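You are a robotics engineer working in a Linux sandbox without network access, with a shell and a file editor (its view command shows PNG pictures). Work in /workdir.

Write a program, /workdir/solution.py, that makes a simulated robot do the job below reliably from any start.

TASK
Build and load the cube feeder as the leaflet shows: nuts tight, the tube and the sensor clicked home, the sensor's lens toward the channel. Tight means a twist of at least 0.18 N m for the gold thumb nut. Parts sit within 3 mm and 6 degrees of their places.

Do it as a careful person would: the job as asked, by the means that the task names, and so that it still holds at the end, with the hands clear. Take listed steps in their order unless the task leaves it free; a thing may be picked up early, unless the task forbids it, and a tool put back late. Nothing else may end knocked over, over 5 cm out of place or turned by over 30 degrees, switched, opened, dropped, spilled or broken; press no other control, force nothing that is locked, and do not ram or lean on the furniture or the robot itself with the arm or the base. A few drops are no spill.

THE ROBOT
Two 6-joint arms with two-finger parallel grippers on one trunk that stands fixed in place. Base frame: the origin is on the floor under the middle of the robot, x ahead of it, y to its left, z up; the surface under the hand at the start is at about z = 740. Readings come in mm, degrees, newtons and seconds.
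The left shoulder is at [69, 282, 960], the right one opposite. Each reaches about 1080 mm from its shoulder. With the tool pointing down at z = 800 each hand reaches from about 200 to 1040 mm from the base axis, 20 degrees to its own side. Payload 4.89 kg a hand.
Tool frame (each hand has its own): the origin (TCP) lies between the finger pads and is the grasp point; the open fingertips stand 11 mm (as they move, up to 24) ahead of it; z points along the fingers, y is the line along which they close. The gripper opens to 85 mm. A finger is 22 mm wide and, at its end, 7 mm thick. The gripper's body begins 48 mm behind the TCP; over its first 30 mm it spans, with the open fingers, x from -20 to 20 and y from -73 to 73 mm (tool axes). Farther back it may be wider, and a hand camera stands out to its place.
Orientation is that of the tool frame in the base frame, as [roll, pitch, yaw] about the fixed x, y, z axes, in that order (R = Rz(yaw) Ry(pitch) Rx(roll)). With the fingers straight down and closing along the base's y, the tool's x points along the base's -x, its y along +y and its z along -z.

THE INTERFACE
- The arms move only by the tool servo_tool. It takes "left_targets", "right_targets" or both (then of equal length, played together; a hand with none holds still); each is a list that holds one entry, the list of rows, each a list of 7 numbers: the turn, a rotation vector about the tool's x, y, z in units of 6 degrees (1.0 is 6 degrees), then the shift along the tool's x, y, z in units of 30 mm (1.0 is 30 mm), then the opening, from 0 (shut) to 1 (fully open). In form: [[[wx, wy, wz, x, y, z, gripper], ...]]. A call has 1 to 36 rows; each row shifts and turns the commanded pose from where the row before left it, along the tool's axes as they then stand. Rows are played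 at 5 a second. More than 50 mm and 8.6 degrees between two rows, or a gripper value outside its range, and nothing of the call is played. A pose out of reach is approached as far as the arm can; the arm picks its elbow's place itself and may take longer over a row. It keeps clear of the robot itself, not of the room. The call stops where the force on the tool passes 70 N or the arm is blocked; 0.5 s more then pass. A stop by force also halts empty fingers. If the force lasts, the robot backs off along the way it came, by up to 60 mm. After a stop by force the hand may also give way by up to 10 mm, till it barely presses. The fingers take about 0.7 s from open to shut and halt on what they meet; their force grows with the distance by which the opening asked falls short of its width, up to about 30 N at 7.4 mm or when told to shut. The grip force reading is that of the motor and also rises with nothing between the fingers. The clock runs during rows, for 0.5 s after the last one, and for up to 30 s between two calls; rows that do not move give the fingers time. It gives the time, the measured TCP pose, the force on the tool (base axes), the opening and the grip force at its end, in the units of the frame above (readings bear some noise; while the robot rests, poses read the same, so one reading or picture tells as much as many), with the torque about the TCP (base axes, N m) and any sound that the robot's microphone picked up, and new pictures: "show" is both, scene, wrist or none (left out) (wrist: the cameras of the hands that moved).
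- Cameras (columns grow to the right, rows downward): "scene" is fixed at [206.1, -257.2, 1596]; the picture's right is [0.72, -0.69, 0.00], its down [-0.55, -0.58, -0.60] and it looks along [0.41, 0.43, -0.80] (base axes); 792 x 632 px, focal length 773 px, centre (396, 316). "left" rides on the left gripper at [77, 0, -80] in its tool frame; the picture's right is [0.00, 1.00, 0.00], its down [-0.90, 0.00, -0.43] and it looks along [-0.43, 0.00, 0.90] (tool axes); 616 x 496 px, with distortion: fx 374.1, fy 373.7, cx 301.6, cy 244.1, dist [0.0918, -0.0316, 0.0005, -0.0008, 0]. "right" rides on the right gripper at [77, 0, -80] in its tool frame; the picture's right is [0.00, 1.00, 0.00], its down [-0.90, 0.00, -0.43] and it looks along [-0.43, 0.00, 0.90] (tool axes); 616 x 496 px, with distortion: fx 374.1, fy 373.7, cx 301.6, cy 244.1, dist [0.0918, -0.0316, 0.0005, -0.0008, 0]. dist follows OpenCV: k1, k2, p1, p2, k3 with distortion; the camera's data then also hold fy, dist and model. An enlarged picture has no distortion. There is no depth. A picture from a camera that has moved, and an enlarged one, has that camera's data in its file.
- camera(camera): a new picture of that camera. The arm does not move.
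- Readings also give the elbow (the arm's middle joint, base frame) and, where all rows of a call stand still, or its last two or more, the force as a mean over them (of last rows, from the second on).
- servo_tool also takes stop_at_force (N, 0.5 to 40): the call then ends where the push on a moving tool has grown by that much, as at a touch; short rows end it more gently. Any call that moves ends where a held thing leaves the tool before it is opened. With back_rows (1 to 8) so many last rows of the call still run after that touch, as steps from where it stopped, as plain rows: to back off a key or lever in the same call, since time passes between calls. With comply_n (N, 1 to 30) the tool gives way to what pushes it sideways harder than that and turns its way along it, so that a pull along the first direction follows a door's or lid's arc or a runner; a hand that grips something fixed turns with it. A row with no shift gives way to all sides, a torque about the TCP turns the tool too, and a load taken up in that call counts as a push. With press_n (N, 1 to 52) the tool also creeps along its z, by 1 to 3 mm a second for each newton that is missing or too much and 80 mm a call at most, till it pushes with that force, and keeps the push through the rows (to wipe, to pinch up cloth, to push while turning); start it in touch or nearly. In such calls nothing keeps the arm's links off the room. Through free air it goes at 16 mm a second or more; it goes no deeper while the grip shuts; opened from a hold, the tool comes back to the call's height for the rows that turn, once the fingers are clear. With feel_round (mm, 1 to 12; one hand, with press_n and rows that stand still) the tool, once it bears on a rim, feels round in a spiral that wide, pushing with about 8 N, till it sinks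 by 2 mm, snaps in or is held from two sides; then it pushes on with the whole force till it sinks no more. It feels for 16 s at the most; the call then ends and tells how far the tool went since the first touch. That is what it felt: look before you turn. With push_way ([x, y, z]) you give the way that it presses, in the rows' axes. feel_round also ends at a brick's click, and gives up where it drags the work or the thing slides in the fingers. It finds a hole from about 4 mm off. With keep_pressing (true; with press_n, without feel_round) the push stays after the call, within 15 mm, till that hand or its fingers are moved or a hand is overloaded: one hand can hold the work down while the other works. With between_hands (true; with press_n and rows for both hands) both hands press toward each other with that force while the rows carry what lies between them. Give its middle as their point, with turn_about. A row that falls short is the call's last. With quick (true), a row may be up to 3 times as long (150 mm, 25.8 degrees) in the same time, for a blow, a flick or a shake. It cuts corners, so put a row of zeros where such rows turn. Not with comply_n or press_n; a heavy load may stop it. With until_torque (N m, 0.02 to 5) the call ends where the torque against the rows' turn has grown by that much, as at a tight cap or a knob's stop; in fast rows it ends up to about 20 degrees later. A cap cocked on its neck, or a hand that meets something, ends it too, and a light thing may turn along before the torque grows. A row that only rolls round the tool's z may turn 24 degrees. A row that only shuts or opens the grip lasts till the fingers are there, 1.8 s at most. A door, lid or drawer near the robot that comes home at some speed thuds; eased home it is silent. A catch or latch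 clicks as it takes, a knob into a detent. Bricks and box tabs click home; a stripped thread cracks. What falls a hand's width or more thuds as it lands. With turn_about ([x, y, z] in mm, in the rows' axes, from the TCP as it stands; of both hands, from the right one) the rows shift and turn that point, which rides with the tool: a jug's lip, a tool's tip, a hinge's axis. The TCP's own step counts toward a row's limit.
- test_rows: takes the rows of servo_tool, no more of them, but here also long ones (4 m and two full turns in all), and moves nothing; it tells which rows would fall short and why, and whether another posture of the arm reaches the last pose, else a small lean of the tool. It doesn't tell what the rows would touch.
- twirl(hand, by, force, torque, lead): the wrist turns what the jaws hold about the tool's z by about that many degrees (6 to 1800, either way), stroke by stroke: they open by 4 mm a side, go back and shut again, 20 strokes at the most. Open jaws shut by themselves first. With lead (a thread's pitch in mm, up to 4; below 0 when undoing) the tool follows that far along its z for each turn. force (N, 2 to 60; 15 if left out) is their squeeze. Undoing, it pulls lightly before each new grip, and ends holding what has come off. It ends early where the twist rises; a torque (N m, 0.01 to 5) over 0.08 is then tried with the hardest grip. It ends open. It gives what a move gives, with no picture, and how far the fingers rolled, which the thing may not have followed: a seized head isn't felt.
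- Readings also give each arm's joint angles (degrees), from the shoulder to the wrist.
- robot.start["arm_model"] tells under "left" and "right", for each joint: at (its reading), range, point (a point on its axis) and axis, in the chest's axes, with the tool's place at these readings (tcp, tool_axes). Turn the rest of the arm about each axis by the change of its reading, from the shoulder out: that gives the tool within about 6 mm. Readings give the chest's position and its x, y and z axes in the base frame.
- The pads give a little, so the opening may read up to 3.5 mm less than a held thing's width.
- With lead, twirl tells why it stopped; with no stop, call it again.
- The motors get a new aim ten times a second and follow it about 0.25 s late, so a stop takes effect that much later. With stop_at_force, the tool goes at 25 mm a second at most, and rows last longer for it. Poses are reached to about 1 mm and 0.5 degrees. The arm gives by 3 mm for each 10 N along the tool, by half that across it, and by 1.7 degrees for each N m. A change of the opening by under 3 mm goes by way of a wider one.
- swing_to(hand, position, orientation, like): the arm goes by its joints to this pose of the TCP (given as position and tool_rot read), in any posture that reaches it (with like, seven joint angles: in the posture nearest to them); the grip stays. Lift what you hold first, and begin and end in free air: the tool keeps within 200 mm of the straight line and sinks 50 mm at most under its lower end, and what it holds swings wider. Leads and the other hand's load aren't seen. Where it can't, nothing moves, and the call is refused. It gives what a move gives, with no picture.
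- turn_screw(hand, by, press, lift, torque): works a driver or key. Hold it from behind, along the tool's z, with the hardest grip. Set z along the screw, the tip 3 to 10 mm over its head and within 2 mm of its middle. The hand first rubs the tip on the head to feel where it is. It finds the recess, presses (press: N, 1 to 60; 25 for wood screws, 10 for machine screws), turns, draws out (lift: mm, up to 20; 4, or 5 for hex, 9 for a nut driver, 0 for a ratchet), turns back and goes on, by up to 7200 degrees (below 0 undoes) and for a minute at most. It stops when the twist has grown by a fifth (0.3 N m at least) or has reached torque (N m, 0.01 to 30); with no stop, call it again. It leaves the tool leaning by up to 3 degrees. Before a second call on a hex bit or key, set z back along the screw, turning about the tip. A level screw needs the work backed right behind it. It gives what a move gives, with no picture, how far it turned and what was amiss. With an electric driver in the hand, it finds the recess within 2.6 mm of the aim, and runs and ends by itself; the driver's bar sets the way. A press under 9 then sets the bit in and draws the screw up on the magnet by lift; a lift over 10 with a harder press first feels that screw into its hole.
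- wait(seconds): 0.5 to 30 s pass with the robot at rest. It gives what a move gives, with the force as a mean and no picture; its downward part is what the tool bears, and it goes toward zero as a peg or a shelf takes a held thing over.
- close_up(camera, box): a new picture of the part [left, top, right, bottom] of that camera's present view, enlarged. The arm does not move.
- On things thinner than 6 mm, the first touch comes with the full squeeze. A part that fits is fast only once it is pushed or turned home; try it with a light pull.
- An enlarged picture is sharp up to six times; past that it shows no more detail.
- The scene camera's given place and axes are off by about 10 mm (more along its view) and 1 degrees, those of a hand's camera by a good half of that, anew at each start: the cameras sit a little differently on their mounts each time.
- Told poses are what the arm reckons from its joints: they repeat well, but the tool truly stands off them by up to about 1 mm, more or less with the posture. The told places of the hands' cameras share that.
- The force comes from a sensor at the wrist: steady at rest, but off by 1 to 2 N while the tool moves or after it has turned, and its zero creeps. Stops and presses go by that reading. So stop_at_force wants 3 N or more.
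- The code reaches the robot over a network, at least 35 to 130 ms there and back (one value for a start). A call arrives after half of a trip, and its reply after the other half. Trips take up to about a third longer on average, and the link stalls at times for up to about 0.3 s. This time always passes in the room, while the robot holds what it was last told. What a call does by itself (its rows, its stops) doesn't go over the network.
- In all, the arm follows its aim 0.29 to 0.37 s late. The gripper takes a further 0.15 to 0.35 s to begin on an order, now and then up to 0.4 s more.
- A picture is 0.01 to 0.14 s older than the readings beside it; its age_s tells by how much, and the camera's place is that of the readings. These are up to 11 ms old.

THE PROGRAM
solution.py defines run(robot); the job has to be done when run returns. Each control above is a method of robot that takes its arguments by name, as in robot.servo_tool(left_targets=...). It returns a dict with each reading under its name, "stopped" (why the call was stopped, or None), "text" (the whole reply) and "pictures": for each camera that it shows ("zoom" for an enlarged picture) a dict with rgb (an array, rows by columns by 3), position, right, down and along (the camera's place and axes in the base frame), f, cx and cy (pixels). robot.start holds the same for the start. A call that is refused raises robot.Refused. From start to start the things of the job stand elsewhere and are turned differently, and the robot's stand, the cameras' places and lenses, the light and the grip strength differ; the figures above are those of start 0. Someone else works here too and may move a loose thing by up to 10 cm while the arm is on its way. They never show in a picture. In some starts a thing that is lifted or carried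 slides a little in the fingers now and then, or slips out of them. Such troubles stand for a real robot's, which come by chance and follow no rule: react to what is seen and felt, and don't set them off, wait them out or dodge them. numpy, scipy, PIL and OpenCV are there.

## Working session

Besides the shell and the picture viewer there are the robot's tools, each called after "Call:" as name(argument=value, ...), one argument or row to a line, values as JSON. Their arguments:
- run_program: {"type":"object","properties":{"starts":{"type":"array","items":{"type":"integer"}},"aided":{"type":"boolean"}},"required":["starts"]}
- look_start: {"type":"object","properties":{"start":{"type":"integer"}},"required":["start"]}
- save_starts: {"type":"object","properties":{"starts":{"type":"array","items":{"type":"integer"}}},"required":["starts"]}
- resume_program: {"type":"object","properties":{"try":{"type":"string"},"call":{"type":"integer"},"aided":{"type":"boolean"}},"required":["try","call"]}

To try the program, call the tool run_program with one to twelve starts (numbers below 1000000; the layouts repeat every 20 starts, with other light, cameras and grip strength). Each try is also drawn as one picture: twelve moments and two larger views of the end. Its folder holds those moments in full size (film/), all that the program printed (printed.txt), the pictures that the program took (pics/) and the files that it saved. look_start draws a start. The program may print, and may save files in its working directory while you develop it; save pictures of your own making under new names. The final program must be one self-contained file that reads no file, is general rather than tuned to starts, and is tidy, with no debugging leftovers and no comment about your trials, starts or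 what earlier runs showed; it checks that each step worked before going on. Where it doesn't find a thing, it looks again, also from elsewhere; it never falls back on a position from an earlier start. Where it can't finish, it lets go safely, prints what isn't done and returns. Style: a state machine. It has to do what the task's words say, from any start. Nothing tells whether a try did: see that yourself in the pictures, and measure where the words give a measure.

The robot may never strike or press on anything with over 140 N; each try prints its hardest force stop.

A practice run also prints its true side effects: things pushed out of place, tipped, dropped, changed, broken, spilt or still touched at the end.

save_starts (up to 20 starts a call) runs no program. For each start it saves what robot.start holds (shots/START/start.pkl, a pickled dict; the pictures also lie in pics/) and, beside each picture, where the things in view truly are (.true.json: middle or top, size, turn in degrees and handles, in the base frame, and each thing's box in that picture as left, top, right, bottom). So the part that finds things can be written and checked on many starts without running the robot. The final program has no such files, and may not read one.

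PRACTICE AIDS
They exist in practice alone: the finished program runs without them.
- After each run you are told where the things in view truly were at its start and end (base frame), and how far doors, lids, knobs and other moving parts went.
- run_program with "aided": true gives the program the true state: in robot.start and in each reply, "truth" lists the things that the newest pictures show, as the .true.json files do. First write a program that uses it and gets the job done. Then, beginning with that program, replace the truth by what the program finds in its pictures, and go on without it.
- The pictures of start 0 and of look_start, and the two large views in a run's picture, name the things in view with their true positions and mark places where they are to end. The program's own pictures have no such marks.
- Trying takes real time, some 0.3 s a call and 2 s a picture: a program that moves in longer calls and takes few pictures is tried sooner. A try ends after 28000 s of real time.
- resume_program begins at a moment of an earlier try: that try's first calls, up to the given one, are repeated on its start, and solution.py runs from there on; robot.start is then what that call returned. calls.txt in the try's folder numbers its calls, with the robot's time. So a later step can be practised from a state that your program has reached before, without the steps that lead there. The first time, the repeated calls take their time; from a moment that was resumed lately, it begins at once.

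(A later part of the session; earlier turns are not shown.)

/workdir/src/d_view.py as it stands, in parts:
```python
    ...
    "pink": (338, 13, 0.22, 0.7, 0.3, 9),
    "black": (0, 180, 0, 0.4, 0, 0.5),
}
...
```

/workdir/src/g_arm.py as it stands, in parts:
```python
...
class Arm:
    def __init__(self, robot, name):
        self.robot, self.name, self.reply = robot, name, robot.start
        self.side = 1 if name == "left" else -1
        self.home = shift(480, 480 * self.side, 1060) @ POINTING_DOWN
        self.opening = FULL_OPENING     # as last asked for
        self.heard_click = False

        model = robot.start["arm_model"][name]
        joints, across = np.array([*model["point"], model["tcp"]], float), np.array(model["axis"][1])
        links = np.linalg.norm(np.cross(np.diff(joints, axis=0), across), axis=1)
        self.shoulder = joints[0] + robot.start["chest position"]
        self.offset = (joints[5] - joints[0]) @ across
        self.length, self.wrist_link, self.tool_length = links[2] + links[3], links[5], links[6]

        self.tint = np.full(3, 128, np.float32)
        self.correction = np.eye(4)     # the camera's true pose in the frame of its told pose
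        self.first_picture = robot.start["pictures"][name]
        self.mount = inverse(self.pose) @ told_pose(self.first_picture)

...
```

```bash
                    np.array([picture["cx"], picture["cy"]]) - 0.5, None if lens is None else np.array(lens, float),
                    moved_to(told, position(self.pose @ self.mount)) @ self.correction, self.tint)
        return view.behind([(finger_shape(round(self.width)), self.pose)])

    def look(self):
        picture = self.robot.camera(camera=self.name)["pictures"][self.name]
        return self.view_of(picture, told_pose(picture))

    def look_closely(self, point, half):
        """An enlarged picture of what lies within half (mm) of a point."""
        wide = self.view_of(self.first_picture, self.pose @ self.mount)
        reach = wide.size * np.clip(half * wide.scale_at(point) / wide.size[1], 0.09, 0.5)
        middle = np.clip(wide.project(point), reach, wide.size - reach)
        box = [round(value) for value in (*(middle - reach), *(middle + reach))]
        picture = self.robot.close_up(camera=self.name, box=box)["pictures"]["zoom"]
        return self.view_of(picture, told_pose(picture))

    def viewpoint(self, point, distance, yaw=0.0, pitch=0.0):
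        """The tool's pose from which the camera sees a point well clear of the fingers."""
        sight = apply(self.mount @ self.correction @ turn(x=10), (0, 0, distance))
        return shift(*point) @ turn(z=yaw) @ POINTING_DOWN @ turn(y=pitch) @ shift(*-sight)


def told_pose(picture):
    pose = shift(*picture["position"])
    axes = np.column_stack([picture["right"], picture["down"], picture["along"]])
    pose[:3, :3] = Rotation.from_matrix(axes).as_matrix()
    return pose


def calibrated(sightings):
    """From (camera pose, feeder pose) pairs: the camera's correction, the feeder's pose and the misfit (mm)."""
    marks = np.array(list(itertools.product((-80, 80), (-55, 55), (10, 45))), float)
    first = sightings[0][1]
    level = shift(*position(first)) @ turn(z=heading(first))

    def unpacked(numbers):
        return nudged(np.eye(4), numbers[:6]), shift(*numbers[6:9]) @ level @ turn(z=numbers[9])

    def misfits(numbers):
        correction, feeder = unpacked(numbers)
        return np.ravel([apply(camera @ correction @ inverse(camera) @ seen, marks) - apply(feeder, marks)
                         for camera, seen in sightings])

    result = least_squares(misfits, np.zeros(10), loss="soft_l1", f_scale=0.3)
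    return *unpacked(result.x), float(np.sqrt(np.mean(result.fun ** 2)))


EOF
sed -i 's/^from scipy.spatial.transform import Rotation/from scipy.optimize import least_squares\nfrom scipy.spatial.transform import Rotation/' src/a_geom.py
cat > src/h_bench.py <<'EOF'
# ---------------------------------------------------------------- the bench and ways across it

PITCHES = (0, 15, -15, 30, -30, 40, -40, 50, -50, 90, -90, 130, -130, 140, -140, 180)
HOVER = 55.0            # the hand looks at a part from this far before its grip
WORK_RADIUS = 620.0     # parts are looked for within this distance of the feeder


@dataclass
class Plan:
    """How a part is to be taken, and where to."""
    arm: Arm
    grip: np.ndarray        # the tool in the part's frame
    opening: int
    target: np.ndarray      # the part's pose at the end
    to_seat: bool           # else to a free spot, for a better grip


class Bench:
    """What is known to stand where."""

    def __init__(self, feeder, leaflet):
        self.feeder, self.leaflet = feeder, leaflet
        self.fitted = []
        self.loose = []

    @property
    def level(self):
        return self.feeder.pose[2, 3]

    def things(self, *but):
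        return [thing for thing in (self.feeder, self.leaflet, *self.fitted, *self.loose) if thing not in but]

    def solids(self, *but):
        return [thing.solid for thing in self.things(*but)]

    def lacks(self, kind):
        return sum(thing.kind is kind for thing in self.things()) < kind.count

    def forget(self, thing):
        self.loose = [other for other in self.loose if other is not thing]

    def scan(self, arm):
        """Brings the list of loose things up to date with what one hand's camera sees."""
        view = arm.look()
        for thing in self.loose:
            clear = view.behind(self.solids(thing))
            if clear.shows(thing.corners).mean() > 0.8 and colour_overlap(clear, thing.kind, thing.pose) < 0.3:
                print("   forget", thing.kind.name, colour_overlap(clear, thing.kind, thing.pose))  #DEV
                self.forget(thing)
        for kind in filter(self.lacks, LOOSE_KINDS):
            points = [point for point in patches(view.behind(self.solids()), kind, self.level)
                      if np.linalg.norm(point - position(self.feeder.pose)) < WORK_RADIUS]
            for point in points[:3]:
                if self.lacks(kind):
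                    close = arm.look_closely(point, 1.4 * kind.shape.radius + 15).behind(self.solids())
                    thing = identify(close, kind, point, self.level)
                    print("   seen", show(thing), close.shows(thing.corners).mean())  #DEV
                    if thing.sure and close.shows(thing.corners).mean() > 0.6:
                        self.loose.append(thing)
        return view

    def room(self, points, *but):
        """The least gap between some points and the things on the bench, up to 40 mm."""
        least = 40.0
        for thing in self.things(*but):
            shape = thing.kind.shape
            own = apply(inverse(thing.pose), points)
            near = np.all(np.abs(own - shape.middle) < np.ptp(shape.corners, axis=0) / 2 + least, axis=1)
            least = shape.gaps(own[near]).min(initial=least)
        return least

    def route(self, arm, goal, load=None):
        """Waypoints to a goal that keep the gripper, and the load's points in its frame, clear of everything."""
        points = gripper_points(round(arm.width), round(max(arm.opening, arm.width)))
        if load is not None:
            points = np.vstack([points, load])
        margin = min(15.0, *(self.room(apply(pose, points)) - 1 for pose in (arm.pose, goal)))
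        height = max(arm.pose[2, 3], goal[2, 3], self.level + 80 + points[:, 2].max())
        for rise, pull in sorted(itertools.product((0, 25, 50, 90, 140, 220), (0, 60, 130, 220)), key=sum):
            waypoints = [shift(-pull, 0, height + rise - pose[2, 3]) @ pose for pose in (arm.pose, goal)] + [goal]
            if (all(arm.reaches(pose, slack=1) for pose in waypoints[1:]) and arm.stretch(waypoints[0]) < 0.99 and
                    all(self.room(apply(pose, points)) >= margin for pose in arm.path(waypoints, stride=15))):
                return waypoints
        raise Setback("there is no clear way")

    def grips(self, arms, kind, pose, pitches, *but):
        """The grips that suit a part at a pose, as {(arm, pitch, class of twist): (cost, twist, opening)}."""
        found, closed = {}, round(kind.handle.width)
        for pitch, twist in itertools.product(pitches, kind.handle.turns):
            tool = pose @ grip_pose(kind.handle, twist, pitch)
            way = [tool, tool @ shift(z=-HOVER / 2), tool @ shift(z=-HOVER), shift(z=HOVER) @ tool]
            able = [arm for arm in arms if all(map(arm.reaches, way)) and arm.posture(tool)[1][2] > self.level + 85]
            if not able or apply(tool, gripper_points(closed))[:, 2].min() < self.level + 1:
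                continue
            rooms = {closed + spare: min(self.room(apply(step, gripper_points(closed, closed + spare)), *but)
                                         for step in way) for spare in (24, 16, 9)}
            opening = max(rooms, key=lambda width: min(rooms[width], (width - closed) / 2))
            if rooms[opening] < 1.5:
                continue
            for arm in able:
                cost = ((arm.winding(tool) / 130) ** 2 + 10 * max(arm.stretch(tool) - 0.88, 0)
                        + max(10 - rooms[opening], 0) / 3 + (180 - lean(tool)) / 12)
                key = arm, pitch, twist % kind.symmetry
                found[key] = min(found.get(key, (np.inf,)), (cost, twist, opening))
        return found

    def free_spot(self, *but):
        """A point on the table, in easy reach of both arms, with the most room about it."""
        def elbow_room(spot):
            return min(np.linalg.norm(apply(thing.pose, thing.kind.shape.table[:, :3]) - spot, axis=1).min()
                       for thing in self.things(*but))

        spots = np.array(list(itertools.product(range(460, 661, 25), range(-200, 201, 25), [self.level])))
        return max(spots, key=lambda spot: min(elbow_room(spot), 150) - 0.1 * abs(spot[1]))

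    def plan(self, arms, part, seat, seat_pitches):
        """The first leg of the cheapest way to bring a part to its seat, set down between legs if need be."""
        kind = part.kind
        takes = self.grips(arms, kind, part.pose, PITCHES, part)
        ends = [(0.0, seat, self.grips(arms, kind, seat, seat_pitches, part))]

        def best_leg(starts):
            legs = [(starts[key][0] + grips[key][0] + further, key, pose, grips[key][1])
                    for further, pose, grips in ends for key in starts if key in grips]
            return min(legs, key=lambda leg: leg[0], default=None)

        if best_leg(takes) is None:
            spot = self.free_spot(part)
            poses = [shift(*spot) @ turn(z=yaw) @ resting(kind, rest) for rest in kind.rests for yaw in range(0, 360, 45)]
            stops = [(pose, self.grips(arms, kind, pose, PITCHES, part)) for pose in poses]
            for _ in range(3):
                ends += [(leg[0] + 5, pose, grips) for pose, grips in stops if (leg := best_leg(grips))]
        if best_leg(takes) is None:
            raise Setback(f"no grip on the {kind.name} is free and in reach")
        _, key, target, end_twist = best_leg(takes)
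        (arm, pitch, _), (_, twist, opening) = key, takes[key]
        print("   plan", arm.name, "pitch", pitch, "twist", twist, end_twist, "opening", opening, "cost", best_leg(takes)[0], target is seat)  #DEV
        return Plan(arm, grip_pose(kind.handle, twist, pitch), opening, target @ turn(z=end_twist - twist), target is seat)


EOF
python - <<'EOF'
s=open('/workdir/src/e_find.py').read()
s=s.replace('''def identify(view''','''def resting(kind, rest):
    """The pose of a thing that lies in one of its ways on the level z = 0."""
    return shift(z=-apply(rest, kind.shape.corners)[:, 2].min()) @ rest


def identify(view''')
s=s.replace("        rest = shift(z=level - apply(rest, kind.shape.corners)[:, 2].min()) @ rest\n","        rest = shift(z=level) @ resting(kind, rest)\n")
open('/workdir/src/e_find.py','w').write(s)
EOF
cat > src/i_job.py <<'EOF'
# ---------------------------------------------------------------- the job

LOOKOUT_HEIGHT = 1080.0
LOOKOUTS = [("left", 520, 250, 0), ("left", 760, 250, 0), ("right", 520, -130, 0), ("right", 760, -130, 0),
            ("right", 800, -330, 25), ("right", 620, -330, 0), ("right", 430, -260, 0), ("right", 430, 30, 0),
            ("right", 660, 40, 0), ("left", 780, 60, 0), ("left", 820, 430, -25), ("left", 620, 450, 0),
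            ("left", 430, 330, 0)]      # arm, x, y, yaw
CALIBRATION_VIEWS = [(0, 15), (-55, 15), (-85, -30), (0, -35), (85, -30), (55, 15)]     # yaw, pitch
SEAT_HOVER = 14.0       # a part is looked at this far above the rim of its seat
TIGHT = 0.3             # N m
CLICK_FORCE = 20.0      # N
SETBACKS_ALLOWED = 10   # for each step


class State(Enum):
    FIND_FEEDER = auto()
    CALIBRATE = auto()
    SURVEY = auto()
    NEXT_STEP = auto()
    SEARCH = auto()
    PLAN = auto()
    APPROACH = auto()
    GRASP = auto()
    CARRY = auto()
    SET_DOWN = auto()
    ALIGN = auto()
    INSERT = auto()
    CLICK = auto()
    TIGHTEN = auto()
    RELEASE = auto()
    VERIFY = auto()
    RECOVER = auto()
    GIVE_UP = auto()
    FINISH = auto()
    DONE = auto()


class Job:
    """The state machine. Each state is the method of its name, which returns the next state."""

    def __init__(self, robot):
        self.robot = robot
        self.arms = {name: Arm(robot, name) for name in ("left", "right")}
        self.arm = self.arms["right"]   # the one at work
        self.bench = None
        self.steps = list(STEPS)        # those still to do
        self.tries = Counter()          # within the present step
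        self.part = None                # the thing being fetched
        self.plan_now = None
        self.held = None                # its pose in the tool's frame

    def run(self):
        state = State.FIND_FEEDER
        state = dev_resume(self, state)  #DEV
        while state is not State.DONE:
            dev_state(self, state)  #DEV
            try:
                state = getattr(self, state.name.lower())()
            except (Setback, self.robot.Refused) as setback:
                print(f"{state.name}: {setback}")
                state = self.after_setback(state)

    def after_setback(self, state):
        self.tries["setbacks"] += 1
        if state in (State.GIVE_UP, State.FINISH):
            return State.FINISH if state is State.GIVE_UP else State.DONE
        if self.bench is None or self.tries["setbacks"] > SETBACKS_ALLOWED:
            return State.GIVE_UP
        return state if state in (State.CALIBRATE, State.SURVEY) else State.RECOVER

    # helpers

    @property
    def step(self):
        return self.steps[0]

    @property
    def base(self):
        return next(thing for thing in self.bench.things() if thing.kind is self.step.base)

    @property
    def seat(self):
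        """The pose of the present step's seat."""
        return self.base.pose @ shift(*self.step.seat)

    @property
    def rim_height(self):
        return self.step.rim - self.step.seat[2]

    @property
    def height(self):
        """How far the held part is above its seat."""
        return (self.arm.pose @ self.held)[2, 3] - self.seat[2, 3]

    def seat_for(self, pose):
        """The seat, turned as the part's symmetry allows so as to be nearest to a pose."""
        twist, symmetry = heading(inverse(self.seat) @ pose), self.step.kind.symmetry
        return self.seat @ turn(z=twist if symmetry == ROUND else round(twist / symmetry) * symmetry)

    def over_seat(self, height):
        """The tool's pose that has the held part this far above its seat."""
        return shift(z=height) @ self.seat_for(self.arm.pose @ self.held) @ inverse(self.held)

    def use(self, arm):
        """Puts an arm to work and the other out of its way."""
        if arm is not self.arm:
            self.travel(self.arm.home)
            self.arm = arm

    def travel(self, goal):
        arm = self.arm
        if self.bench is None:
            arm.move(goal)
        elif self.held is None:
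            arm.move(*self.bench.route(arm, goal))
        else:
            arm.move(*self.bench.route(arm, goal, apply(self.held, self.part.kind.shape.table[::3, :3])), stride=35)

    def go_to_lookout(self, name, x, y, yaw):
        self.use(self.arms[name])
        self.arm.opening = FULL_OPENING
        self.travel(shift(x, y, LOOKOUT_HEIGHT) @ turn(z=yaw) @ POINTING_DOWN)

    def viewpoints(self, point, distance, angles):
        """Takes the hand in turn to those viewpoints on a point that are free and in reach."""
        for yaw, pitch in angles:
            pose = self.arm.viewpoint(point, distance, yaw, pitch)
            if self.arm.reaches(pose) and self.bench.room(apply(pose, gripper_points(FULL_OPENING))) > 20:
                self.arm.opening = FULL_OPENING
                self.travel(pose)
                yield pose

    def measure_base(self):
        """Locates the present step's base afresh, from where the hand is."""
        base = self.base
        view = self.arm.look().behind(self.bench.solids(base))
        if self.part is not None:
            view = view.behind([self.part.solid])
        seen = refit(view, base.kind, base.pose, (2, 2, 1, 0, 0, 1))
        print("   base", show(seen), np.round(position(seen.pose) - position(base.pose), 2))  #DEV
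        if seen.edges > 0.4 and distance_between(seen.pose, base.pose) < 4:
            base.pose = seen.pose

    def measure_held(self):
        """Finds how the part lies in the fingers."""
        arm, kind = self.arm, self.part.kind
        view = arm.look_closely(apply(arm.pose @ self.held, kind.shape.middle), kind.shape.radius + 12)
        seen = held_match(view, kind, arm.pose, self.held)
        print("   held", show(seen), np.round(position(inverse(arm.pose) @ seen.pose) - position(self.held), 2), np.round(rotation_vector(inverse(arm.pose) @ seen.pose @ inverse(self.held)), 1))  #DEV
        if seen.edges > 0.4:
            self.held = inverse(arm.pose) @ seen.pose
        self.part.pose = arm.pose @ self.held

    def let_go(self):
        """Opens the fingers a little and draws the hand back."""
        arm = self.arm
        if self.held is not None:
            self.part.pose, self.held = arm.pose @ self.held, None
        if arm.opening == 0:
            arm.set_jaws(arm.width + 12)
        arm.move(arm.pose @ shift(z=-HOVER), stride=15)

    # states

    def find_feeder(self):
        views, sightings = [], []
        for count, lookout in enumerate(LOOKOUTS, 1):
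            self.go_to_lookout(*lookout)
            view = self.arm.look()
            if not self.tries[self.arm]:
                self.arm.tint = view.tint = np.median(view.rgb[:view.size[1] // 2], axis=(0, 1))
            self.tries[self.arm] += 1
            views.append(view)
            sightings += [refit(view, FEEDER, identify(view, FEEDER, point, TABLE_HEIGHT).pose, ASKEW)
                          for point in patches(view, FEEDER, TABLE_HEIGHT)[:2]]
            best = max(sightings, key=lambda thing: thing.merit, default=None)
            if count >= 4 and best is not None and best.sure:
                feeder = Thing(FEEDER, shift(*best.pose[:2, 3], TABLE_HEIGHT) @ turn(z=heading(best.pose)))
                if leaflet := find_leaflet(views, feeder.pose):
                    self.bench = Bench(feeder, leaflet)
                    return State.CALIBRATE
        raise Setback("the feeder and its leaflet don't show")

    def calibrate(self):
        """Finds where each camera truly sits, from views of the feeder."""
        feeder = self.bench.feeder
        for arm in sorted(self.arms.values(), key=lambda arm: arm is not self.arm):
            self.use(arm)
            sightings = []
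            for _ in self.viewpoints(feeder.middle, 250 + 10 * self.tries["setbacks"], CALIBRATION_VIEWS):
                view = arm.look_closely(feeder.middle, 125)
                guesses = [feeder.pose @ shift(x) for x in (-14, 0, 14)]
                seen = best_match(view, FEEDER, guesses, span=22, spread=ASKEW)
                print("   cal", show(seen))  #DEV
                if seen.sure:
                    sightings.append((view.pose, seen.pose))
            if len(sightings) < 4:
                raise Setback("the feeder shows in too few pictures")
            correction, pose, misfit = calibrated(sightings)
            print("   calibrated", arm.name, np.round(position(correction), 2), np.round(rotation_vector(correction), 2), np.round(position(pose), 2), heading(pose), misfit)  #DEV
            if misfit > 1.2:
                raise Setback("the pictures of the feeder disagree")
            arm.correction, feeder.pose = arm.correction @ correction, pose
        return State.SURVEY

    def survey(self):
        views = []
        for lookout in LOOKOUTS:
            if len(views) >= 4 and not any(self.bench.lacks(step.kind) for step in self.steps):
                break
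            self.go_to_lookout(*lookout)
            views.append(self.bench.scan(self.arm))
        self.bench.leaflet = find_leaflet(views[:4], self.bench.feeder.pose) or self.bench.leaflet
        return State.NEXT_STEP

    def next_step(self):
        self.tries.clear()
        self.part = None
        return State.SEARCH if self.steps else State.FINISH

    def search(self):
        """Makes sure of a loose part for this step: looks about where it was last, then all over the bench."""
        def lookouts():
            if self.part is not None:
                spot = (*self.part.middle[:2], self.bench.level)
                yield from self.viewpoints(spot, 340, [(0, 0), (70, 5), (-70, 5)])
            for lookout in sorted(LOOKOUTS, key=lambda lookout: lookout[0] != self.arm.name):
                yield self.go_to_lookout(*lookout)

        def at_hand():
            return [thing for thing in self.bench.loose if thing.kind is self.step.kind]

        if not at_hand():
            for _ in lookouts():
                self.bench.scan(self.arm)
                if at_hand():
                    break
            else:
                print(f"SEARCH: the {self.step.kind.name} doesn't show anywhere")
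                return State.GIVE_UP
        self.part = min(at_hand(), key=lambda thing: thing.pose[0, 3])
        return State.PLAN

    def plan(self):
        step = self.step
        seat = shift(z=self.rim_height - 8) @ self.seat if step.joint is Joint.DROPPED else self.seat
        pitches = (0,) if step.joint is Joint.SCREWED else (0, 15, -15, 30, -30)
        self.plan_now = self.bench.plan(self.arms.values(), self.part, seat, pitches)
        return State.APPROACH

    def approach(self):
        plan, part = self.plan_now, self.part
        self.use(plan.arm)
        self.arm.opening = plan.opening
        self.travel(part.pose @ plan.grip @ shift(z=-HOVER))
        before = list(self.bench.loose)
        self.bench.scan(self.arm)
        return State.GRASP if self.bench.loose == before else State.SEARCH

    def track_part(self):
        part = self.part
        view = self.arm.look_closely(part.middle, part.kind.shape.radius + 12).behind(self.bench.solids(part))
        seen = best_match(view, part.kind, [part.pose], span=5)
        print("   track", show(seen), np.round(position(seen.pose) - position(part.pose), 2))  #DEV
        if not seen.sure:
            raise Setback(f"the {part.kind.name} is no longer where it was")
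        part.pose = seen.pose

    def grasp(self):
        arm, plan, part = self.arm, self.plan_now, self.part
        self.track_part()
        arm.move(part.pose @ plan.grip @ shift(z=-0.7 * HOVER))
        if arm.feel_to(part.pose @ plan.grip, force=6, stride=5):
            raise Setback("the fingers met something")
        self.track_part()
        if distance_between(arm.pose, part.pose @ plan.grip) > 1.5:
            arm.move(part.pose @ plan.grip)
        arm.set_jaws(0)
        if abs(arm.width - part.kind.handle.width) > 4:
            raise Setback(f"the fingers shut to {arm.width:.1f} mm")
        self.bench.forget(part)
        self.held = inverse(arm.pose) @ part.pose
        self.held = shift(y=-apply(self.held, part.kind.handle.point)[1]) @ self.held
        self.measure_held()  #DEV
        arm.move(shift(z=25) @ arm.pose, stride=12)
        return State.CARRY

    def carry(self):
        plan = self.plan_now
        self.measure_held()
        if not plan.to_seat:
            self.travel(shift(z=25) @ plan.target @ inverse(self.held))
            return State.SET_DOWN
        self.travel(shift(z=self.rim_height + SEAT_HOVER) @ self.seat_for(plan.target) @ inverse(self.held))
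        return State.ALIGN

    def set_down(self):
        self.measure_held()
        target = self.plan_now.target @ inverse(self.held)
        self.arm.move(shift(z=8) @ target, stride=10)
        self.arm.feel_to(shift(z=-3) @ target, force=4, stride=1)
        self.let_go()
        self.bench.scan(self.arm)
        return State.SEARCH

    def align(self):
        self.measure_held()
        self.measure_base()
        self.arm.settle(self.over_seat(self.rim_height + 3))
        return State.INSERT

    def insert(self):
        arm, joint = self.arm, self.step.joint
        arm.heard_click = False
        depth, allowed = -1.0, 2.0
        if joint is Joint.DROPPED:
            fingers = apply(inverse(self.held), gripper_points(round(arm.width)))[:, 2].min()
            depth, allowed = self.rim_height - fingers + 1.5, self.rim_height - 5
        elif joint is Joint.SCREWED:
            allowed = 7.3
        arm.feel_to(self.over_seat(depth), stride=1.5)
        print("   height", round(self.height, 2), np.round(position(inverse(self.seat) @ arm.pose @ self.held), 2))  #DEV
        if self.height > allowed and self.step.kind not in (PUSHER, BRIDGE):
            arm.press(12, feel_round=3)
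            print("   height", round(self.height, 2), np.round(position(inverse(self.seat) @ arm.pose @ self.held), 2))  #DEV
        if self.height > allowed + 2 * (joint is Joint.CLICKED):
            raise Setback(f"the {self.part.kind.name} stopped {self.height:.1f} mm above its seat")
        return {Joint.CLICKED: State.CLICK, Joint.SCREWED: State.TIGHTEN}.get(joint, State.RELEASE)

    def click(self):
        arm = self.arm
        arm.press(CLICK_FORCE)
        print("   click", arm.heard_click, round(self.height, 2))  #DEV
        if not arm.heard_click:
            raise Setback(f"the {self.part.kind.name} didn't click")
        return State.RELEASE

    def tighten(self):
        arm = self.arm
        start, stud = arm.pose, shift(*self.seat[:2, 3], 0)
        arm.play([stud @ turn(z=-angle) @ inverse(stud) @ start for angle in range(0, 121, 8)])
        nut = self.seat_for(arm.pose @ self.held) @ shift(z=self.height)
        self.part.pose, self.held = self.seat, None
        arm.set_jaws(arm.width + 8)
        arm.settle(shift(*position(nut)) @ grip_pose(NUT.handle, heading(arm.pose @ POINTING_DOWN), 0))
        for _ in range(4):
            stopped = arm.call("twirl", hand=arm.name, by=1800, lead=1, torque=TIGHT)
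            if stopped:
                break
        if not stopped or "torque" not in stopped:
            raise Setback("the nut didn't come tight")
        return State.RELEASE

    def release(self):
        self.let_go()
        return State.VERIFY

    def verify(self):
        arm, kind = self.arm, self.step.kind
        self.part.pose = self.seat_for(self.part.pose)
        if self.step.joint is Joint.DROPPED:
            mouth = apply(self.seat, (0, 0, self.rim_height))
            next(self.viewpoints(mouth, 170, [(0, -15.4), (60, -15.4), (-60, -15.4)]), None)
        self.measure_base()
        seat = self.seat_for(self.part.pose)
        view = arm.look_closely(apply(seat, kind.shape.middle), kind.shape.radius + 12)
        view = view.behind([thing.solid for thing in self.bench.things() if thing.kind is not TUBE])
        seen = refit(view, kind, seat, (2, 2, 2, 2, 2, 2))
        print("   verify", show(seen), np.round(position(inverse(seat) @ seen.pose), 2), np.round(rotation_vector(inverse(seat) @ seen.pose), 1))  #DEV
        if kind is BRIDGE:
            seat = refit(view, kind, seat).pose
        self.bench.fitted.append(Thing(kind, seat))
        print(f"done: {self.steps.pop(0).title}")
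        return State.NEXT_STEP

    def recover(self):
        arm = self.arm
        if self.held is not None and arm.holds:
            arm.move(shift(z=12) @ arm.pose, stride=6)
            return State.CARRY
        self.bench.forget(self.part)
        self.let_go()
        return State.SEARCH

    def give_up(self):
        print("not done: " + "; ".join(step.title for step in self.steps))
        if self.held is not None and self.arm.holds:
            spot = moved_to(self.arm.pose @ self.held, self.bench.free_spot()) @ inverse(self.held)
            self.travel(shift(z=40) @ spot)
            self.arm.feel_to(shift(z=-5) @ spot)
            self.let_go()
        return State.FINISH

    def finish(self):
        self.arm.opening = FULL_OPENING
        self.travel(self.arm.home)
        return State.DONE


def run(robot):
    Job(robot).run()
EOF
python - <<'EOF'
s=open('/workdir/src/e_find.py').read()
s=s.replace('''LYING = (8, 8, 0, 0, 0, 8)      # how far a fit may shift and turn a thing that lies flat
''','''TABLE_HEIGHT = 740.0            # as told; the feeder's foot gives it exactly
LYING = (8, 8, 0, 0, 0, 8)      # how far a fit may shift and turn a thing that lies flat
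ASKEW = (8, 8, 12, 1, 1, 3)     # the same, as seen by a camera that is not yet calibrated
''')
s=s.replace('''def paint_of(kind):''','''def held_match(view, kind, tool, held):
    """The best fit of a part between the fingers, where it may have slid or swung since it lay at held."""
    relative, pivot = inverse(view.pose) @ tool, kind.handle.point
    scale = view.scale_at(apply(tool @ held, pivot))

    def fitted(start, reach):
        numbers, (edges,) = fit_edges([(view, kind.shape, lambda change: relative @ nudged(start, change, pivot))],
                                      (4, 1, 4, 0.5, 8, 4), np.geomspace(reach * scale, 2, 6))
        pose = tool @ nudged(start, numbers, pivot)
        return Thing(kind, pose, edges, colour_overlap(view, kind, pose))

    return max((fitted(held, reach) for reach in (1.2, 4)), key=lambda thing: thing.edges)


def paint_of(kind):''')
open('/workdir/src/e_find.py','w').write(s)
EOF
cat > dev/tap.py <<'EOF'


# ================================================================ development harness
import pickle, time, base64, zlib
np.set_printoptions(suppress=True, linewidth=200)
LOG = {"calls": [], "states": []}
RESUME = None
HOOK = None


def show(thing):
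    return "%s %s yaw %.1f lean %.1f e%.2f c%.2f" % (thing.kind.name, np.round(thing.middle, 1), heading(thing.pose), lean(thing.pose), thing.edges, thing.colour)


KINDS = {k.name: k for k in LOOSE_KINDS + [FEEDER, LEAFLET]}


def freeze(job):
    ids = {}
    def enc(o):
        if isinstance(o, Kind): return ("K", o.name)
        if isinstance(o, Step): return ("S", STEPS.index(o))
        if isinstance(o, Arm): return ("A", o.name)
        if isinstance(o, State): return ("E", o.name)
        if isinstance(o, (Thing, Plan, Bench, Handle)):
            if id(o) not in ids:
                ids[id(o)] = None
                ids[id(o)] = (type(o).__name__, {k: enc(v) for k, v in vars(o).items()})
            return ("O", id(o))
        if isinstance(o, Counter): return ("C", [(enc(k), v) for k, v in o.items()])
        if isinstance(o, list): return ("L", [enc(v) for v in o])
        return ("V", copy.deepcopy(o))
    top = {k: enc(v) for k, v in vars(job).items() if k not in ("robot", "arms")}
    arms = {n: {k: copy.deepcopy(v) for k, v in vars(a).items() if k not in ("robot", "reply", "first_picture")} for n, a in job.arms.items()}
    return top, arms, ids


def thaw(job, frozen):
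    top, arms, ids = frozen
    made = {}
    def dec(e):
        t, v = e
        if t == "K": return KINDS[v]
        if t == "S": return STEPS[v]
        if t == "A": return job.arms[v]
        if t == "E": return State[v]
        if t == "C": return Counter({dec(k): n for k, n in v})
        if t == "L": return [dec(x) for x in v]
        if t == "O":
            if v not in made:
                made[v] = object.__new__(globals()[ids[v][0]])
                vars(made[v]).update({k: dec(x) for k, x in ids[v][1].items()})
            return made[v]
        return copy.deepcopy(v)
    for n, d in arms.items(): vars(job.arms[n]).update(d)
    vars(job).update({k: dec(v) for k, v in top.items()})


def dev_state(job, state):
    n = job.robot.count
    LOG["states"].append((n, state.name, freeze(job)))
    print("== %s @%d %s" % (state.name, n, job.steps[0].kind.name if job.steps else ""))


def dev_resume(job, state):
    if RESUME is None: return state
    thaw(job, RESUME["frozen"])
    return (HOOK(job) if HOOK else None) or State[RESUME["state"]]


def slim(reply):
    out = dict(reply)
    out["pictures"] = {k: {a: (b.shape if a == "rgb" else b) for a, b in p.items()} for k, p in (reply.get("pictures") or {}).items()}
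    return out


class Tap:
    def __init__(self, robot):
        self._robot, self.Refused, self.start, self.count = robot, robot.Refused, dict(robot.start), 0
        if RESUME:
            self.count = RESUME["count"]
            self.start = {**RESUME["start"], **RESUME["last"], **robot.start}
            self.start["pictures"] = {k: {**p, "rgb": np.zeros(p["rgb"], np.uint8)} for k, p in RESUME["start"]["pictures"].items()}
        LOG["start"] = slim(self.start)

    def __getattr__(self, name):
        def call(**arguments):
            reply = getattr(self._robot, name)(**arguments)
            self.count += 1
            LOG["calls"].append((self.count, name, arguments, slim(reply)))
            if "left_position" in reply:
                h = arguments.get("hand") or ("left" if "left_targets" in arguments else "right")
                rows = arguments.get(h + "_targets", [[]])[0]
                extra = [l for l in reply["text"].split("\n") if not l.startswith(("left_", "right_", "chest", "time_s"))]
                print("  #%d %s %s n%d %s t%.0f p%s r%s f%s tz%.2f w%.1f g%.0f %s" % (self.count, name[:5], h[0], len(rows), {k: v for k, v in arguments.items() if "targets" not in k and k not in ("push_way", "hand")} or "", reply["time_s"], reply[h + "_position"], reply[h + "_tool_rot"], reply[h + "_force"], reply[h + "_ft_torque"][2], reply[h + "_width"], reply[h + "_finger_force"], " | ".join(extra)))
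            return reply
        return call


_run = run


def run(robot):
    import io, contextlib, traceback
    text, t0 = io.StringIO(), time.time()
    tap = Tap(robot)
    try:
        with contextlib.redirect_stdout(text):
            _run(tap)
    except Exception:
        text.write(traceback.format_exc())
    finally:
        pickle.dump(LOG, open("log.pkl", "wb"))
        open("trace.txt", "w").write(text.getvalue())
    lines = text.getvalue().split("\n")
    print("done", sum(l.startswith("done") for l in lines), "real %.0f s" % (time.time() - t0))
    print("\n".join([l for l in lines if l and not l.startswith((" ", "==", "done", "leaflet"))][-12:]))
EOF
cat > dev/build.py <<'EOF'
"""build.py [final] | [resume RUN CALL [hookfile]]"""
import sys,glob,pickle,base64,zlib
src=''.join(open(f).read() for f in sorted(glob.glob('/workdir/src/*.py')))
a=sys.argv[1:]
if a[:1]==['final']:
    src=''.join(l for l in src.splitlines(True) if '#DEV' not in l)
else:
    src+=open('/workdir/dev/tap.py').read()
    if a[:1]==['resume']:
        L=pickle.load(open(f'/workdir/runs/{a[1]}/log.pkl','rb')); n=int(a[2])
        _,st,fr=[s for s in L['states'] if s[0]==n][0]
        last=[c[3] for c in L['calls'] if c[0]<=n and 'left_position' in c[3]][-1]
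        last={k:v for k,v in last.items() if k not in('truth','pictures')}
        blob=base64.b64encode(zlib.compress(pickle.dumps(dict(count=n,state=st,frozen=fr,start=L['start'],last=last))))
        src+=f'\nRESUME=pickle.loads(zlib.decompress(base64.b64decode({blob!r})))\n'
        if len(a)>3: src+=open(a[3]).read()
        print('resume at',st)
open('/workdir/solution.py','w').write(src); compile(src,'solution.py','exec'); print(len(src.splitlines()),'lines')
EOF
python dev/build.py; cd dev; cat > t4.py <<'EOF'
from core import *
import time
exec(open('tap.py').read())
D=pickle.load(open('t2.pkl','rb'))
def tname(k): return {'pusher':'blue pusher','bridge':'orange bridge','weight':'steel weight','nut':'gold thumb nut','tube':'magazine tube','sensor':'green sensor'}.get(k.name,k.name)
class R: Refused=KeyError
import io,contextlib
for s in range(20):
    R.start=pickle.load(open(f'../shots/{s}/start.pkl','rb')); job=Job(R); P,B,T,l=D[s]
    job.bench=b=Bench(Thing(FEEDER,B),Thing(LEAFLET,l))
    if s==0: a=job.arm; print(a.shoulder,a.offset,a.length,a.wrist_link,a.tool_length, a.viewpoint((0,0,0),170,0,-15.4)@a.mount)
    for k in LOOSE_KINDS:
        for key,t in T.items():
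            if key[0]==tname(k): b.loose.append(Thing(k,shift(*t['centre'][:2],740)@turn(z=t['yaw'])))
    o=[''.join('%d'%(a.reaches(p) and b.room(apply(p,gripper_points(85)))>20) for p in[a.viewpoint(b.feeder.middle,250,*v) for v in CALIBRATION_VIEWS]) for a in job.arms.values()]; t0=time.time()
    while job.steps:
        job.search(); f=io.StringIO()
        try:
            with contextlib.redirect_stdout(f): job.plan()
            w=f.getvalue().split(); o.append('%s%s/%s/%.1f%s'%(w[1][0],w[3],int(w[8])-round(job.part.kind.handle.width),float(w[10]),'' if w[11]=='True' else 'RELAY'))
        except Setback as e: o.append('FAIL')
        b.forget(job.part); b.fitted.append(Thing(job.step.kind,job.seat)); job.steps.pop(0)
    print(s,' '.join(o),'%.0fs'%(time.time()-t0))
EOF
python t4.py
```

```text
1643 lines
[  60.  -420.   960.1] 134.00318000000001 817.033335263422 141.38044853968887 141.99730939022226 [[  0.001   0.756   0.654 -87.189]
 [  1.     -0.001  -0.     -0.002]
 [  0.      0.654  -0.756 145.939]
 [  0.      0.      0.      1.   ]]
0 111111 110110 l0/24/1.3 l0/24/0.2 l0/24/0.3 r0/24/1.8 l0/24/1.8 r0/24/0.2 r0/24/2.1 l0/24/2.1 l0/24/2.0 r0/24/1.7 15s
1 111111 010110 l0/24/1.4 r0/24/0.1 l0/24/0.4 r0/24/1.8 l0/24/1.9 r0/24/0.1 r0/24/2.1 l0/24/2.0 r0/24/2.1 r0/24/1.7 14s
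2 111111 111111 l0/24/2.0 l0/24/2.0 l0/24/0.0 r0/24/1.8 r0/24/2.2 r0/24/0.0 r0/24/2.1 l0/24/2.7 l0/24/2.0 r0/24/1.7 12s
3 111111 111111 l0/24/2.2 l0/24/0.1 l0/24/0.1 r0/24/1.8 r0/24/1.8 l0/24/0.0 l0/24/2.1 l0/24/2.0 r0/24/2.5 l0/24/1.7 13s
4 111111 111111 l0/24/1.7 l0/24/0.6 r0/24/0.1 r0/24/1.9 r0/24/1.9 l0/24/0.0 r0/24/2.1 l0/24/2.4 l0/24/2.2 l0/24/1.7 14s
5 111111 010110 l0/24/2.1 l0/24/0.0 l0/24/0.4 r0/24/1.8 l0/24/1.8 l0/24/0.0 l0/24/2.7 r0/24/2.1 l0/24/2.0 r0/24/1.7 15s
6 111111 111111 l0/24/2.3 l0/24/1.3 r0/24/0.2 l0/24/1.9 r0/24/1.8 l0/24/0.1 r0/24/2.1 r0/24/2.1 l0/24/2.1 l0/24/1.7 13s
7 111111 111111 l0/24/2.4 l0/24/1.4 l0/24/0.1 l0/24/1.8 r0/16/2.2 l0/24/0.1 l0/24/2.0 l0/24/2.2 r0/24/2.0 r0/24/1.7 15s
8 111111 010110 l0/24/1.9 l0/24/0.4 l0/24/0.3 r0/24/1.8 l0/24/1.9 r0/24/0.1 r0/24/2.1 l0/24/2.2 r0/24/2.1 l0/24/1.7 17s
9 111111 111111 l0/24/1.5 l0/24/0.1 l0/24/0.3 r0/24/1.8 r0/24/1.8 r0/24/0.1 r0/24/2.0 l0/24/2.1 l0/24/4.0 l0/24/1.7 18s
10 111111 111111 l0/24/1.6 r0/24/0.6 l0/24/0.1 r0/24/1.8 l0/24/1.9 r0/24/0.0 r0/24/2.1 r0/24/2.0 l0/24/2.2 r0/24/1.7 16s
11 111111 111111 r0/24/1.2 r0/24/0.1 l0/24/0.1 r0/24/1.8 l0/24/1.8 r0/24/0.1 l0/24/2.0 r0/24/4.8 r0/24/2.1 r0/24/1.7 16s
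12 111111 111111 l0/24/1.8 l0/24/0.4 l0/24/0.1 l0/16/2.1 r0/24/1.8 r0/24/0.0 r0/24/2.2 l0/24/2.0 l0/24/2.0 r0/24/1.7 14s
13 111111 010110 l0/24/1.2 l0/24/0.2 l0/24/0.4 r0/24/1.9 l0/24/2.0 r0/24/0.5 l0/24/2.2 l0/24/2.0 l0/24/2.0 l0/24/1.7 13s
14 111111 111111 l0/24/1.2 r0/24/1.3 l0/24/0.2 l0/24/1.8 r0/24/1.8 l0/24/0.0 r0/24/2.1 r0/24/2.1 r0/24/2.1 l0/24/1.7 15s
15 111111 010110 l0/24/1.2 r0/24/1.3 l0/24/0.4 r0/24/1.8 r0/24/2.6 l0/24/0.0 r0/24/2.2 l0/24/2.0 l0/16/3.6 r0/24/1.7 12s
16 111111 010110 l0/24/1.1 r0/24/1.2 l0/24/0.0 l0/24/1.8 l0/24/2.3 l0/24/0.0 l0/24/2.0 l0/24/2.0 l0/24/2.0 r0/24/2.1 14s
17 111111 111111 l0/24/1.3 l0/24/1.1 l0/24/0.3 l0/24/1.8 r0/24/1.8 l0/24/0.0 r0/24/2.1 l0/24/2.0 l0/24/2.0 l0/24/1.7 15s
18 111111 111111 r0/24/1.8 l0/24/0.8 l0/24/0.1 l0/24/1.8 r0/24/1.8 r0/24/0.1 r0/24/4.2 r0/24/2.1 l0/24/2.0 l0/24/1.7 16s
19 111111 111111 l0/24/1.6 r0/24/0.1 l0/24/0.0 r0/24/1.8 l0/24/1.8 r0/24/0.1 l0/24/2.4 r0/24/2.1 l0/24/2.0 r0/24/1.7 17s
```

```bash
cd /workdir; python - <<'EOF'
s=open('src/g_arm.py').read()
a=s.index("        joints, across = "); b=s.index("        self.tint = np.full")
s=s[:a]+'''        joints, across, along = np.array(model["point"]), model["axis"][1], model["axis"][6]
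        wrist = model["tcp"] - joints[5]
        self.shoulder = joints[0] + robot.start["chest position"]
        self.offset = (joints[5] - joints[0]) @ across
        self.length = np.linalg.norm(np.cross(np.diff(joints[2:5], axis=0), across), axis=1).sum()
        self.wrist_link, self.tool_length = np.linalg.norm(np.cross(wrist, along)), abs(wrist @ along)

'''+s[b:]
open('src/g_arm.py','w').write(s)
s=open('src/i_job.py').read()
s=s.replace("[(0, -15.4), (60, -15.4), (-60, -15.4)]","[(0, 15.4), (60, 15.4), (-60, 15.4)]")
open('src/i_job.py','w').write(s)
EOF
wc -l src/*; python dev/build.py; cd dev; python t4.py
```

```text
   87 src/a_geom.py
  149 src/b_shape.py
  144 src/c_parts.py
  205 src/d_view.py
  160 src/e_find.py
   53 src/f_hand.py
  188 src/g_arm.py
  140 src/h_bench.py
  401 src/i_job.py
 1527 total
1644 lines
[  60.  -420.   960.1] 134.00318000000001 817.033335263422 99.94541844891346 241.95904 [[  0.001   0.756   0.654 -87.189]
 [  1.     -0.001  -0.     -0.002]
 [  0.      0.654  -0.756 145.939]
 [  0.      0.      0.      1.   ]]
0 111111 010110 l0/24/1.3 l0/24/0.2 l0/24/0.3 l0/24/1.8 l0/24/1.8 r0/24/0.7 l0/24/2.1 l0/24/2.2 l0/24/2.0 l0/24/1.7 20s
1 111111 010110 l0/24/1.4 l0/24/0.6 l0/24/0.4 r0/24/1.8 l0/24/1.9 r0/24/0.9 r0/24/2.8 l0/24/2.5 r0/24/2.7 r0/24/2.3 16s
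2 001101 010110 l-15/24/4.2 l-15/24/9.3RELAY l0/24/0.2 r0/24/1.8 r0/24/8.1RELAY r0/24/0.5 l0/24/2.4 l-15/24/5.0 l0/24/2.4 r0/24/2.2 39s
3 111111 010110 l0/24/2.2 l0/24/0.1 l0/24/0.1 r0/24/1.8 r0/24/2.9 l0/24/0.0 l0/24/2.6 l0/24/2.0 r0/24/3.1 l0/24/2.1 16s
4 011111 010110 l0/24/1.7 l-15/24/3.1 r0/24/0.3 r0/24/1.9 r0/24/2.9 l0/24/0.0 r0/24/2.3 l0/24/2.9 l0/24/2.2 l0/24/1.7 18s
5 111111 010110 l0/24/2.5 l0/24/0.0 l0/24/0.4 r0/24/1.8 l0/24/2.2 l0/24/0.5 l-15/24/4.9 r0/24/2.7 l0/24/2.0 l0/24/1.7 17s
6 111111 110111 l0/24/2.3 l0/24/1.3 r0/24/0.2 l0/24/1.9 r0/24/1.8 r0/24/0.1 r0/24/2.1 r0/24/2.1 r0/24/2.1 l0/24/1.7 16s
7 111111 111110 l0/24/2.4 l0/24/1.5 l0/24/0.1 l0/24/1.9 r0/16/2.2 l0/24/0.1 l0/24/2.0 l0/24/2.7 r0/24/2.0 r0/24/1.7 16s
8 111111 010110 l0/24/1.9 l0/24/0.5 l0/24/0.3 r0/24/1.8 l0/24/1.9 r0/24/0.7 r0/24/2.7 l0/24/2.2 l0/24/2.1 l0/24/1.7 16s
9 111111 010110 l0/24/1.5 l0/24/0.1 l0/24/0.3 r0/24/1.8 r0/24/2.3 r0/24/0.1 r0/24/2.0 l0/24/2.1 r0/24/4.4 l0/24/1.7 16s
10 111111 010110 l0/24/1.6 r0/24/0.8 l0/24/0.1 r0/24/1.8 l0/24/1.9 r0/24/0.2 r0/24/2.8 r0/24/2.3 l0/24/2.8 r0/24/2.0 15s
11 111111 110111 l0/24/1.4 r0/24/0.1 l0/24/0.1 r0/24/1.8 l0/24/1.8 r0/24/0.1 l0/24/2.0 r0/24/4.8 r0/24/2.1 r0/24/1.7 17s
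12 111111 111111 l0/24/1.8 l0/24/0.6 l0/24/0.1 l0/16/2.1 r0/24/1.8 r0/24/0.0 l0/24/2.5 r0/24/2.1 l0/24/2.0 r0/24/1.7 17s
13 111111 000110 l0/24/1.2 l0/24/0.2 l0/24/0.4 r0/24/2.5 l0/24/2.5 r-15/24/3.0 l0/24/2.2 l0/24/2.0 l0/24/2.0 l0/24/1.7 14s
14 111111 111111 l0/24/1.2 r0/24/1.3 l0/24/0.2 l0/24/1.8 r0/24/1.8 l0/24/0.0 r0/24/2.1 r0/24/2.1 r0/24/2.1 l0/24/1.7 14s
15 111111 010110 l0/24/1.2 r0/24/1.8 l0/24/0.4 r0/24/1.8 r0/24/7.6RELAY l0/24/0.0 l0/24/2.8 l0/24/2.0 l0/16/4.1 r0/24/2.7 33s
16 111111 010110 l0/24/1.1 l0/24/1.4 l0/24/0.0 l0/24/2.0 l0/24/2.8 l0/24/0.0 l0/24/2.0 l0/24/2.0 l0/24/2.0 r-15/24/4.2 15s
17 111111 110111 l0/24/1.3 l0/24/1.1 l0/24/0.3 l0/24/1.8 r0/24/1.8 l0/24/0.0 r0/24/2.1 l0/24/2.0 l0/24/2.0 l0/24/1.7 15s
18 111111 110111 r0/24/1.8 l0/24/0.8 l0/24/0.1 r0/24/1.8 r0/24/1.8 r0/24/0.1 r0/24/4.2 r0/24/2.1 l0/24/2.0 l0/24/1.7 16s
19 111111 110110 l0/24/1.6 r0/24/0.1 l0/24/0.0 r0/24/1.8 l0/24/1.8 r0/24/0.1 l0/24/2.4 r0/24/2.1 l0/24/2.0 r0/24/1.7 16s
```

```bash
cd /workdir; python - <<'EOF'
s=open('src/i_job.py').read()
s=s.replace("CALIBRATION_VIEWS = [(0, 15), (-55, 15), (-85, -30), (0, -35), (85, -30), (55, 15)]     # yaw, pitch",
"""CALIBRATION_VIEWS = [(0, 15), (-55, 15), (-85, -30), (0, -35), (85, -30), (55, 15),
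                     (45, -15), (-40, -15), (0, -10), (45, -45), (-25, -45)]     # yaw, pitch""")
s=s.replace('''                    sightings.append((view.pose, seen.pose))
''','''                    sightings.append((view.pose, seen.pose))
                if len(sightings) == 6:
                    break
''')
open('src/i_job.py','w').write(s)
EOF
python dev/build.py
```

```text
1647 lines
```

Call:
run_program(
  starts=[0,2,7],
  aided=true,
)

```text
start 0: the program ran to its end; ended at 4 s after 3 calls; force stops 0; side effects: none; picture: runs/009_start0/film.png
truly, at the start (base frame, mm): blue pusher middle [532.0, 277.0, 765.0], turned -168.0 degrees; orange bridge middle [774.0, 337.0, 751.0], turned 29.0 degrees; purple cube middle [716.0, -4.0, 752.0], turned -70.0 degrees; white cube middle [839.0, 123.0, 752.0], turned 33.0 degrees; pink cube middle [673.0, -59.0, 752.0], turned 73.0 degrees; steel weight middle [470.0, 130.0, 762.0], turned 9.0 degrees; gold thumb nut middle [807.0, 219.0, 747.0], turned -107.0 degrees; gold thumb nut middle [500.0, 17.0, 747.0], turned 39.0 degrees; magazine tube middle [638.0, -249.0, 771.0], turned 133.0 degrees; green sensor middle [679.0, 438.0, 762.0], turned -127.0 degrees; sensor stand middle [665.0, 505.0, 748.0], turned -90.0 degrees
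truly, at the end (base frame, mm): blue pusher middle [532.0, 277.0, 765.0], turned -168.0 degrees; orange bridge middle [774.0, 337.0, 751.0], turned 29.0 degrees; purple cube middle [716.0, -4.0, 752.0], turned -70.0 degrees; white cube middle [839.0, 123.0, 752.0], turned 33.0 degrees; pink cube middle [673.0, -59.0, 752.0], turned 73.0 degrees; steel weight middle [470.0, 130.0, 762.0], turned 9.0 degrees; gold thumb nut middle [807.0, 219.0, 747.0], turned -107.0 degrees; gold thumb nut middle [500.0, 17.0, 747.0], turned 39.0 degrees; magazine tube middle [638.0, -249.0, 771.0], turned 133.0 degrees; green sensor middle [679.0, 438.0, 762.0], turned -127.0 degrees; sensor stand middle [665.0, 505.0, 748.0], turned -90.0 degrees
done 0 real 4 s
Traceback (most recent call last):
KeyError: 'vivid'

start 2: the program ran to its end; ended at 4 s after 3 calls; force stops 0; side effects: none; picture: runs/009_start2/film.png
truly, at the start (base frame, mm): blue pusher middle [898.0, -26.0, 765.0], turned -93.0 degrees; orange bridge middle [699.0, 200.0, 751.0], turned -97.0 degrees; purple cube middle [662.0, -23.0, 752.0], turned 2.0 degrees; white cube middle [925.0, 121.0, 752.0], turned -154.0 degrees; pink cube middle [525.0, -196.0, 752.0], turned -120.0 degrees; steel weight middle [836.0, -158.0, 762.0], turned 53.0 degrees; gold thumb nut middle [911.0, -280.0, 747.0], turned 49.0 degrees; gold thumb nut middle [704.0, -283.0, 747.0], turned 81.0 degrees; magazine tube middle [770.0, -353.0, 771.0], turned 87.0 degrees; green sensor middle [971.0, 315.0, 762.0], turned 28.0 degrees; sensor stand middle [765.0, 355.0, 748.0], turned -90.0 degrees
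truly, at the end (base frame, mm): blue pusher middle [898.0, -26.0, 765.0], turned -93.0 degrees; orange bridge middle [699.0, 200.0, 751.0], turned -97.0 degrees; purple cube middle [662.0, -23.0, 752.0], turned 2.0 degrees; white cube middle [925.0, 121.0, 752.0], turned -154.0 degrees; pink cube middle [525.0, -196.0, 752.0], turned -120.0 degrees; steel weight middle [836.0, -158.0, 762.0], turned 53.0 degrees; gold thumb nut middle [911.0, -280.0, 747.0], turned 49.0 degrees; gold thumb nut middle [704.0, -283.0, 747.0], turned 81.0 degrees; magazine tube middle [770.0, -353.0, 771.0], turned 87.0 degrees; green sensor middle [971.0, 315.0, 762.0], turned 28.0 degrees; sensor stand middle [765.0, 355.0, 748.0], turned -90.0 degrees
done 0 real 4 s
Traceback (most recent call last):
KeyError: 'vivid'

start 7: the program ran to its end; ended at 4 s after 3 calls; force stops 0; side effects: none; picture: runs/009_start7/film.png
truly, at the start (base frame, mm): blue pusher middle [737.0, 223.0, 765.0], turned 74.0 degrees; orange bridge middle [541.0, 162.0, 751.0], turned -81.0 degrees; purple cube middle [511.0, 1.0, 752.0], turned 67.0 degrees; white cube middle [838.0, 16.0, 752.0], turned -50.0 degrees; pink cube middle [814.0, -80.0, 752.0], turned -74.0 degrees; steel weight middle [732.0, -156.0, 762.0], turned -2.0 degrees; gold thumb nut middle [794.0, -127.0, 747.0], turned -86.0 degrees; gold thumb nut middle [491.0, -295.0, 747.0], turned -48.0 degrees; magazine tube middle [486.0, -216.0, 771.0], turned -114.0 degrees; green sensor middle [801.0, 148.0, 762.0], turned 107.0 degrees; sensor stand middle [665.0, 355.0, 748.0], turned -90.0 degrees; scrap tray middle [715.0, 550.0, 751.0], turned -93.0 degrees
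truly, at the end (base frame, mm): blue pusher middle [737.0, 223.0, 765.0], turned 74.0 degrees; orange bridge middle [541.0, 162.0, 751.0], turned -81.0 degrees; purple cube middle [511.0, 1.0, 752.0], turned 67.0 degrees; white cube middle [838.0, 16.0, 752.0], turned -50.0 degrees; pink cube middle [814.0, -80.0, 752.0], turned -74.0 degrees; steel weight middle [732.0, -156.0, 762.0], turned -2.0 degrees; gold thumb nut middle [794.0, -127.0, 747.0], turned -86.0 degrees; gold thumb nut middle [491.0, -295.0, 747.0], turned -48.0 degrees; magazine tube middle [486.0, -216.0, 771.0], turned -114.0 degrees; green sensor middle [801.0, 148.0, 762.0], turned 107.0 degrees; sensor stand middle [665.0, 355.0, 748.0], turned -90.0 degrees
done 0 real 5 s
Traceback (most recent call last):
KeyError: 'vivid'
```

```bash
cd /workdir; sed -i 's/    "black": (0, 180, 0, 0.4, 0, 0.5),/    "black": (0, 180, 0, 0.4, 0, 0.5),\n    "vivid": (0, 180, 0.45, 1, 0.3, 9),/' src/d_view.py; python dev/build.py
```

```text
1648 lines
```

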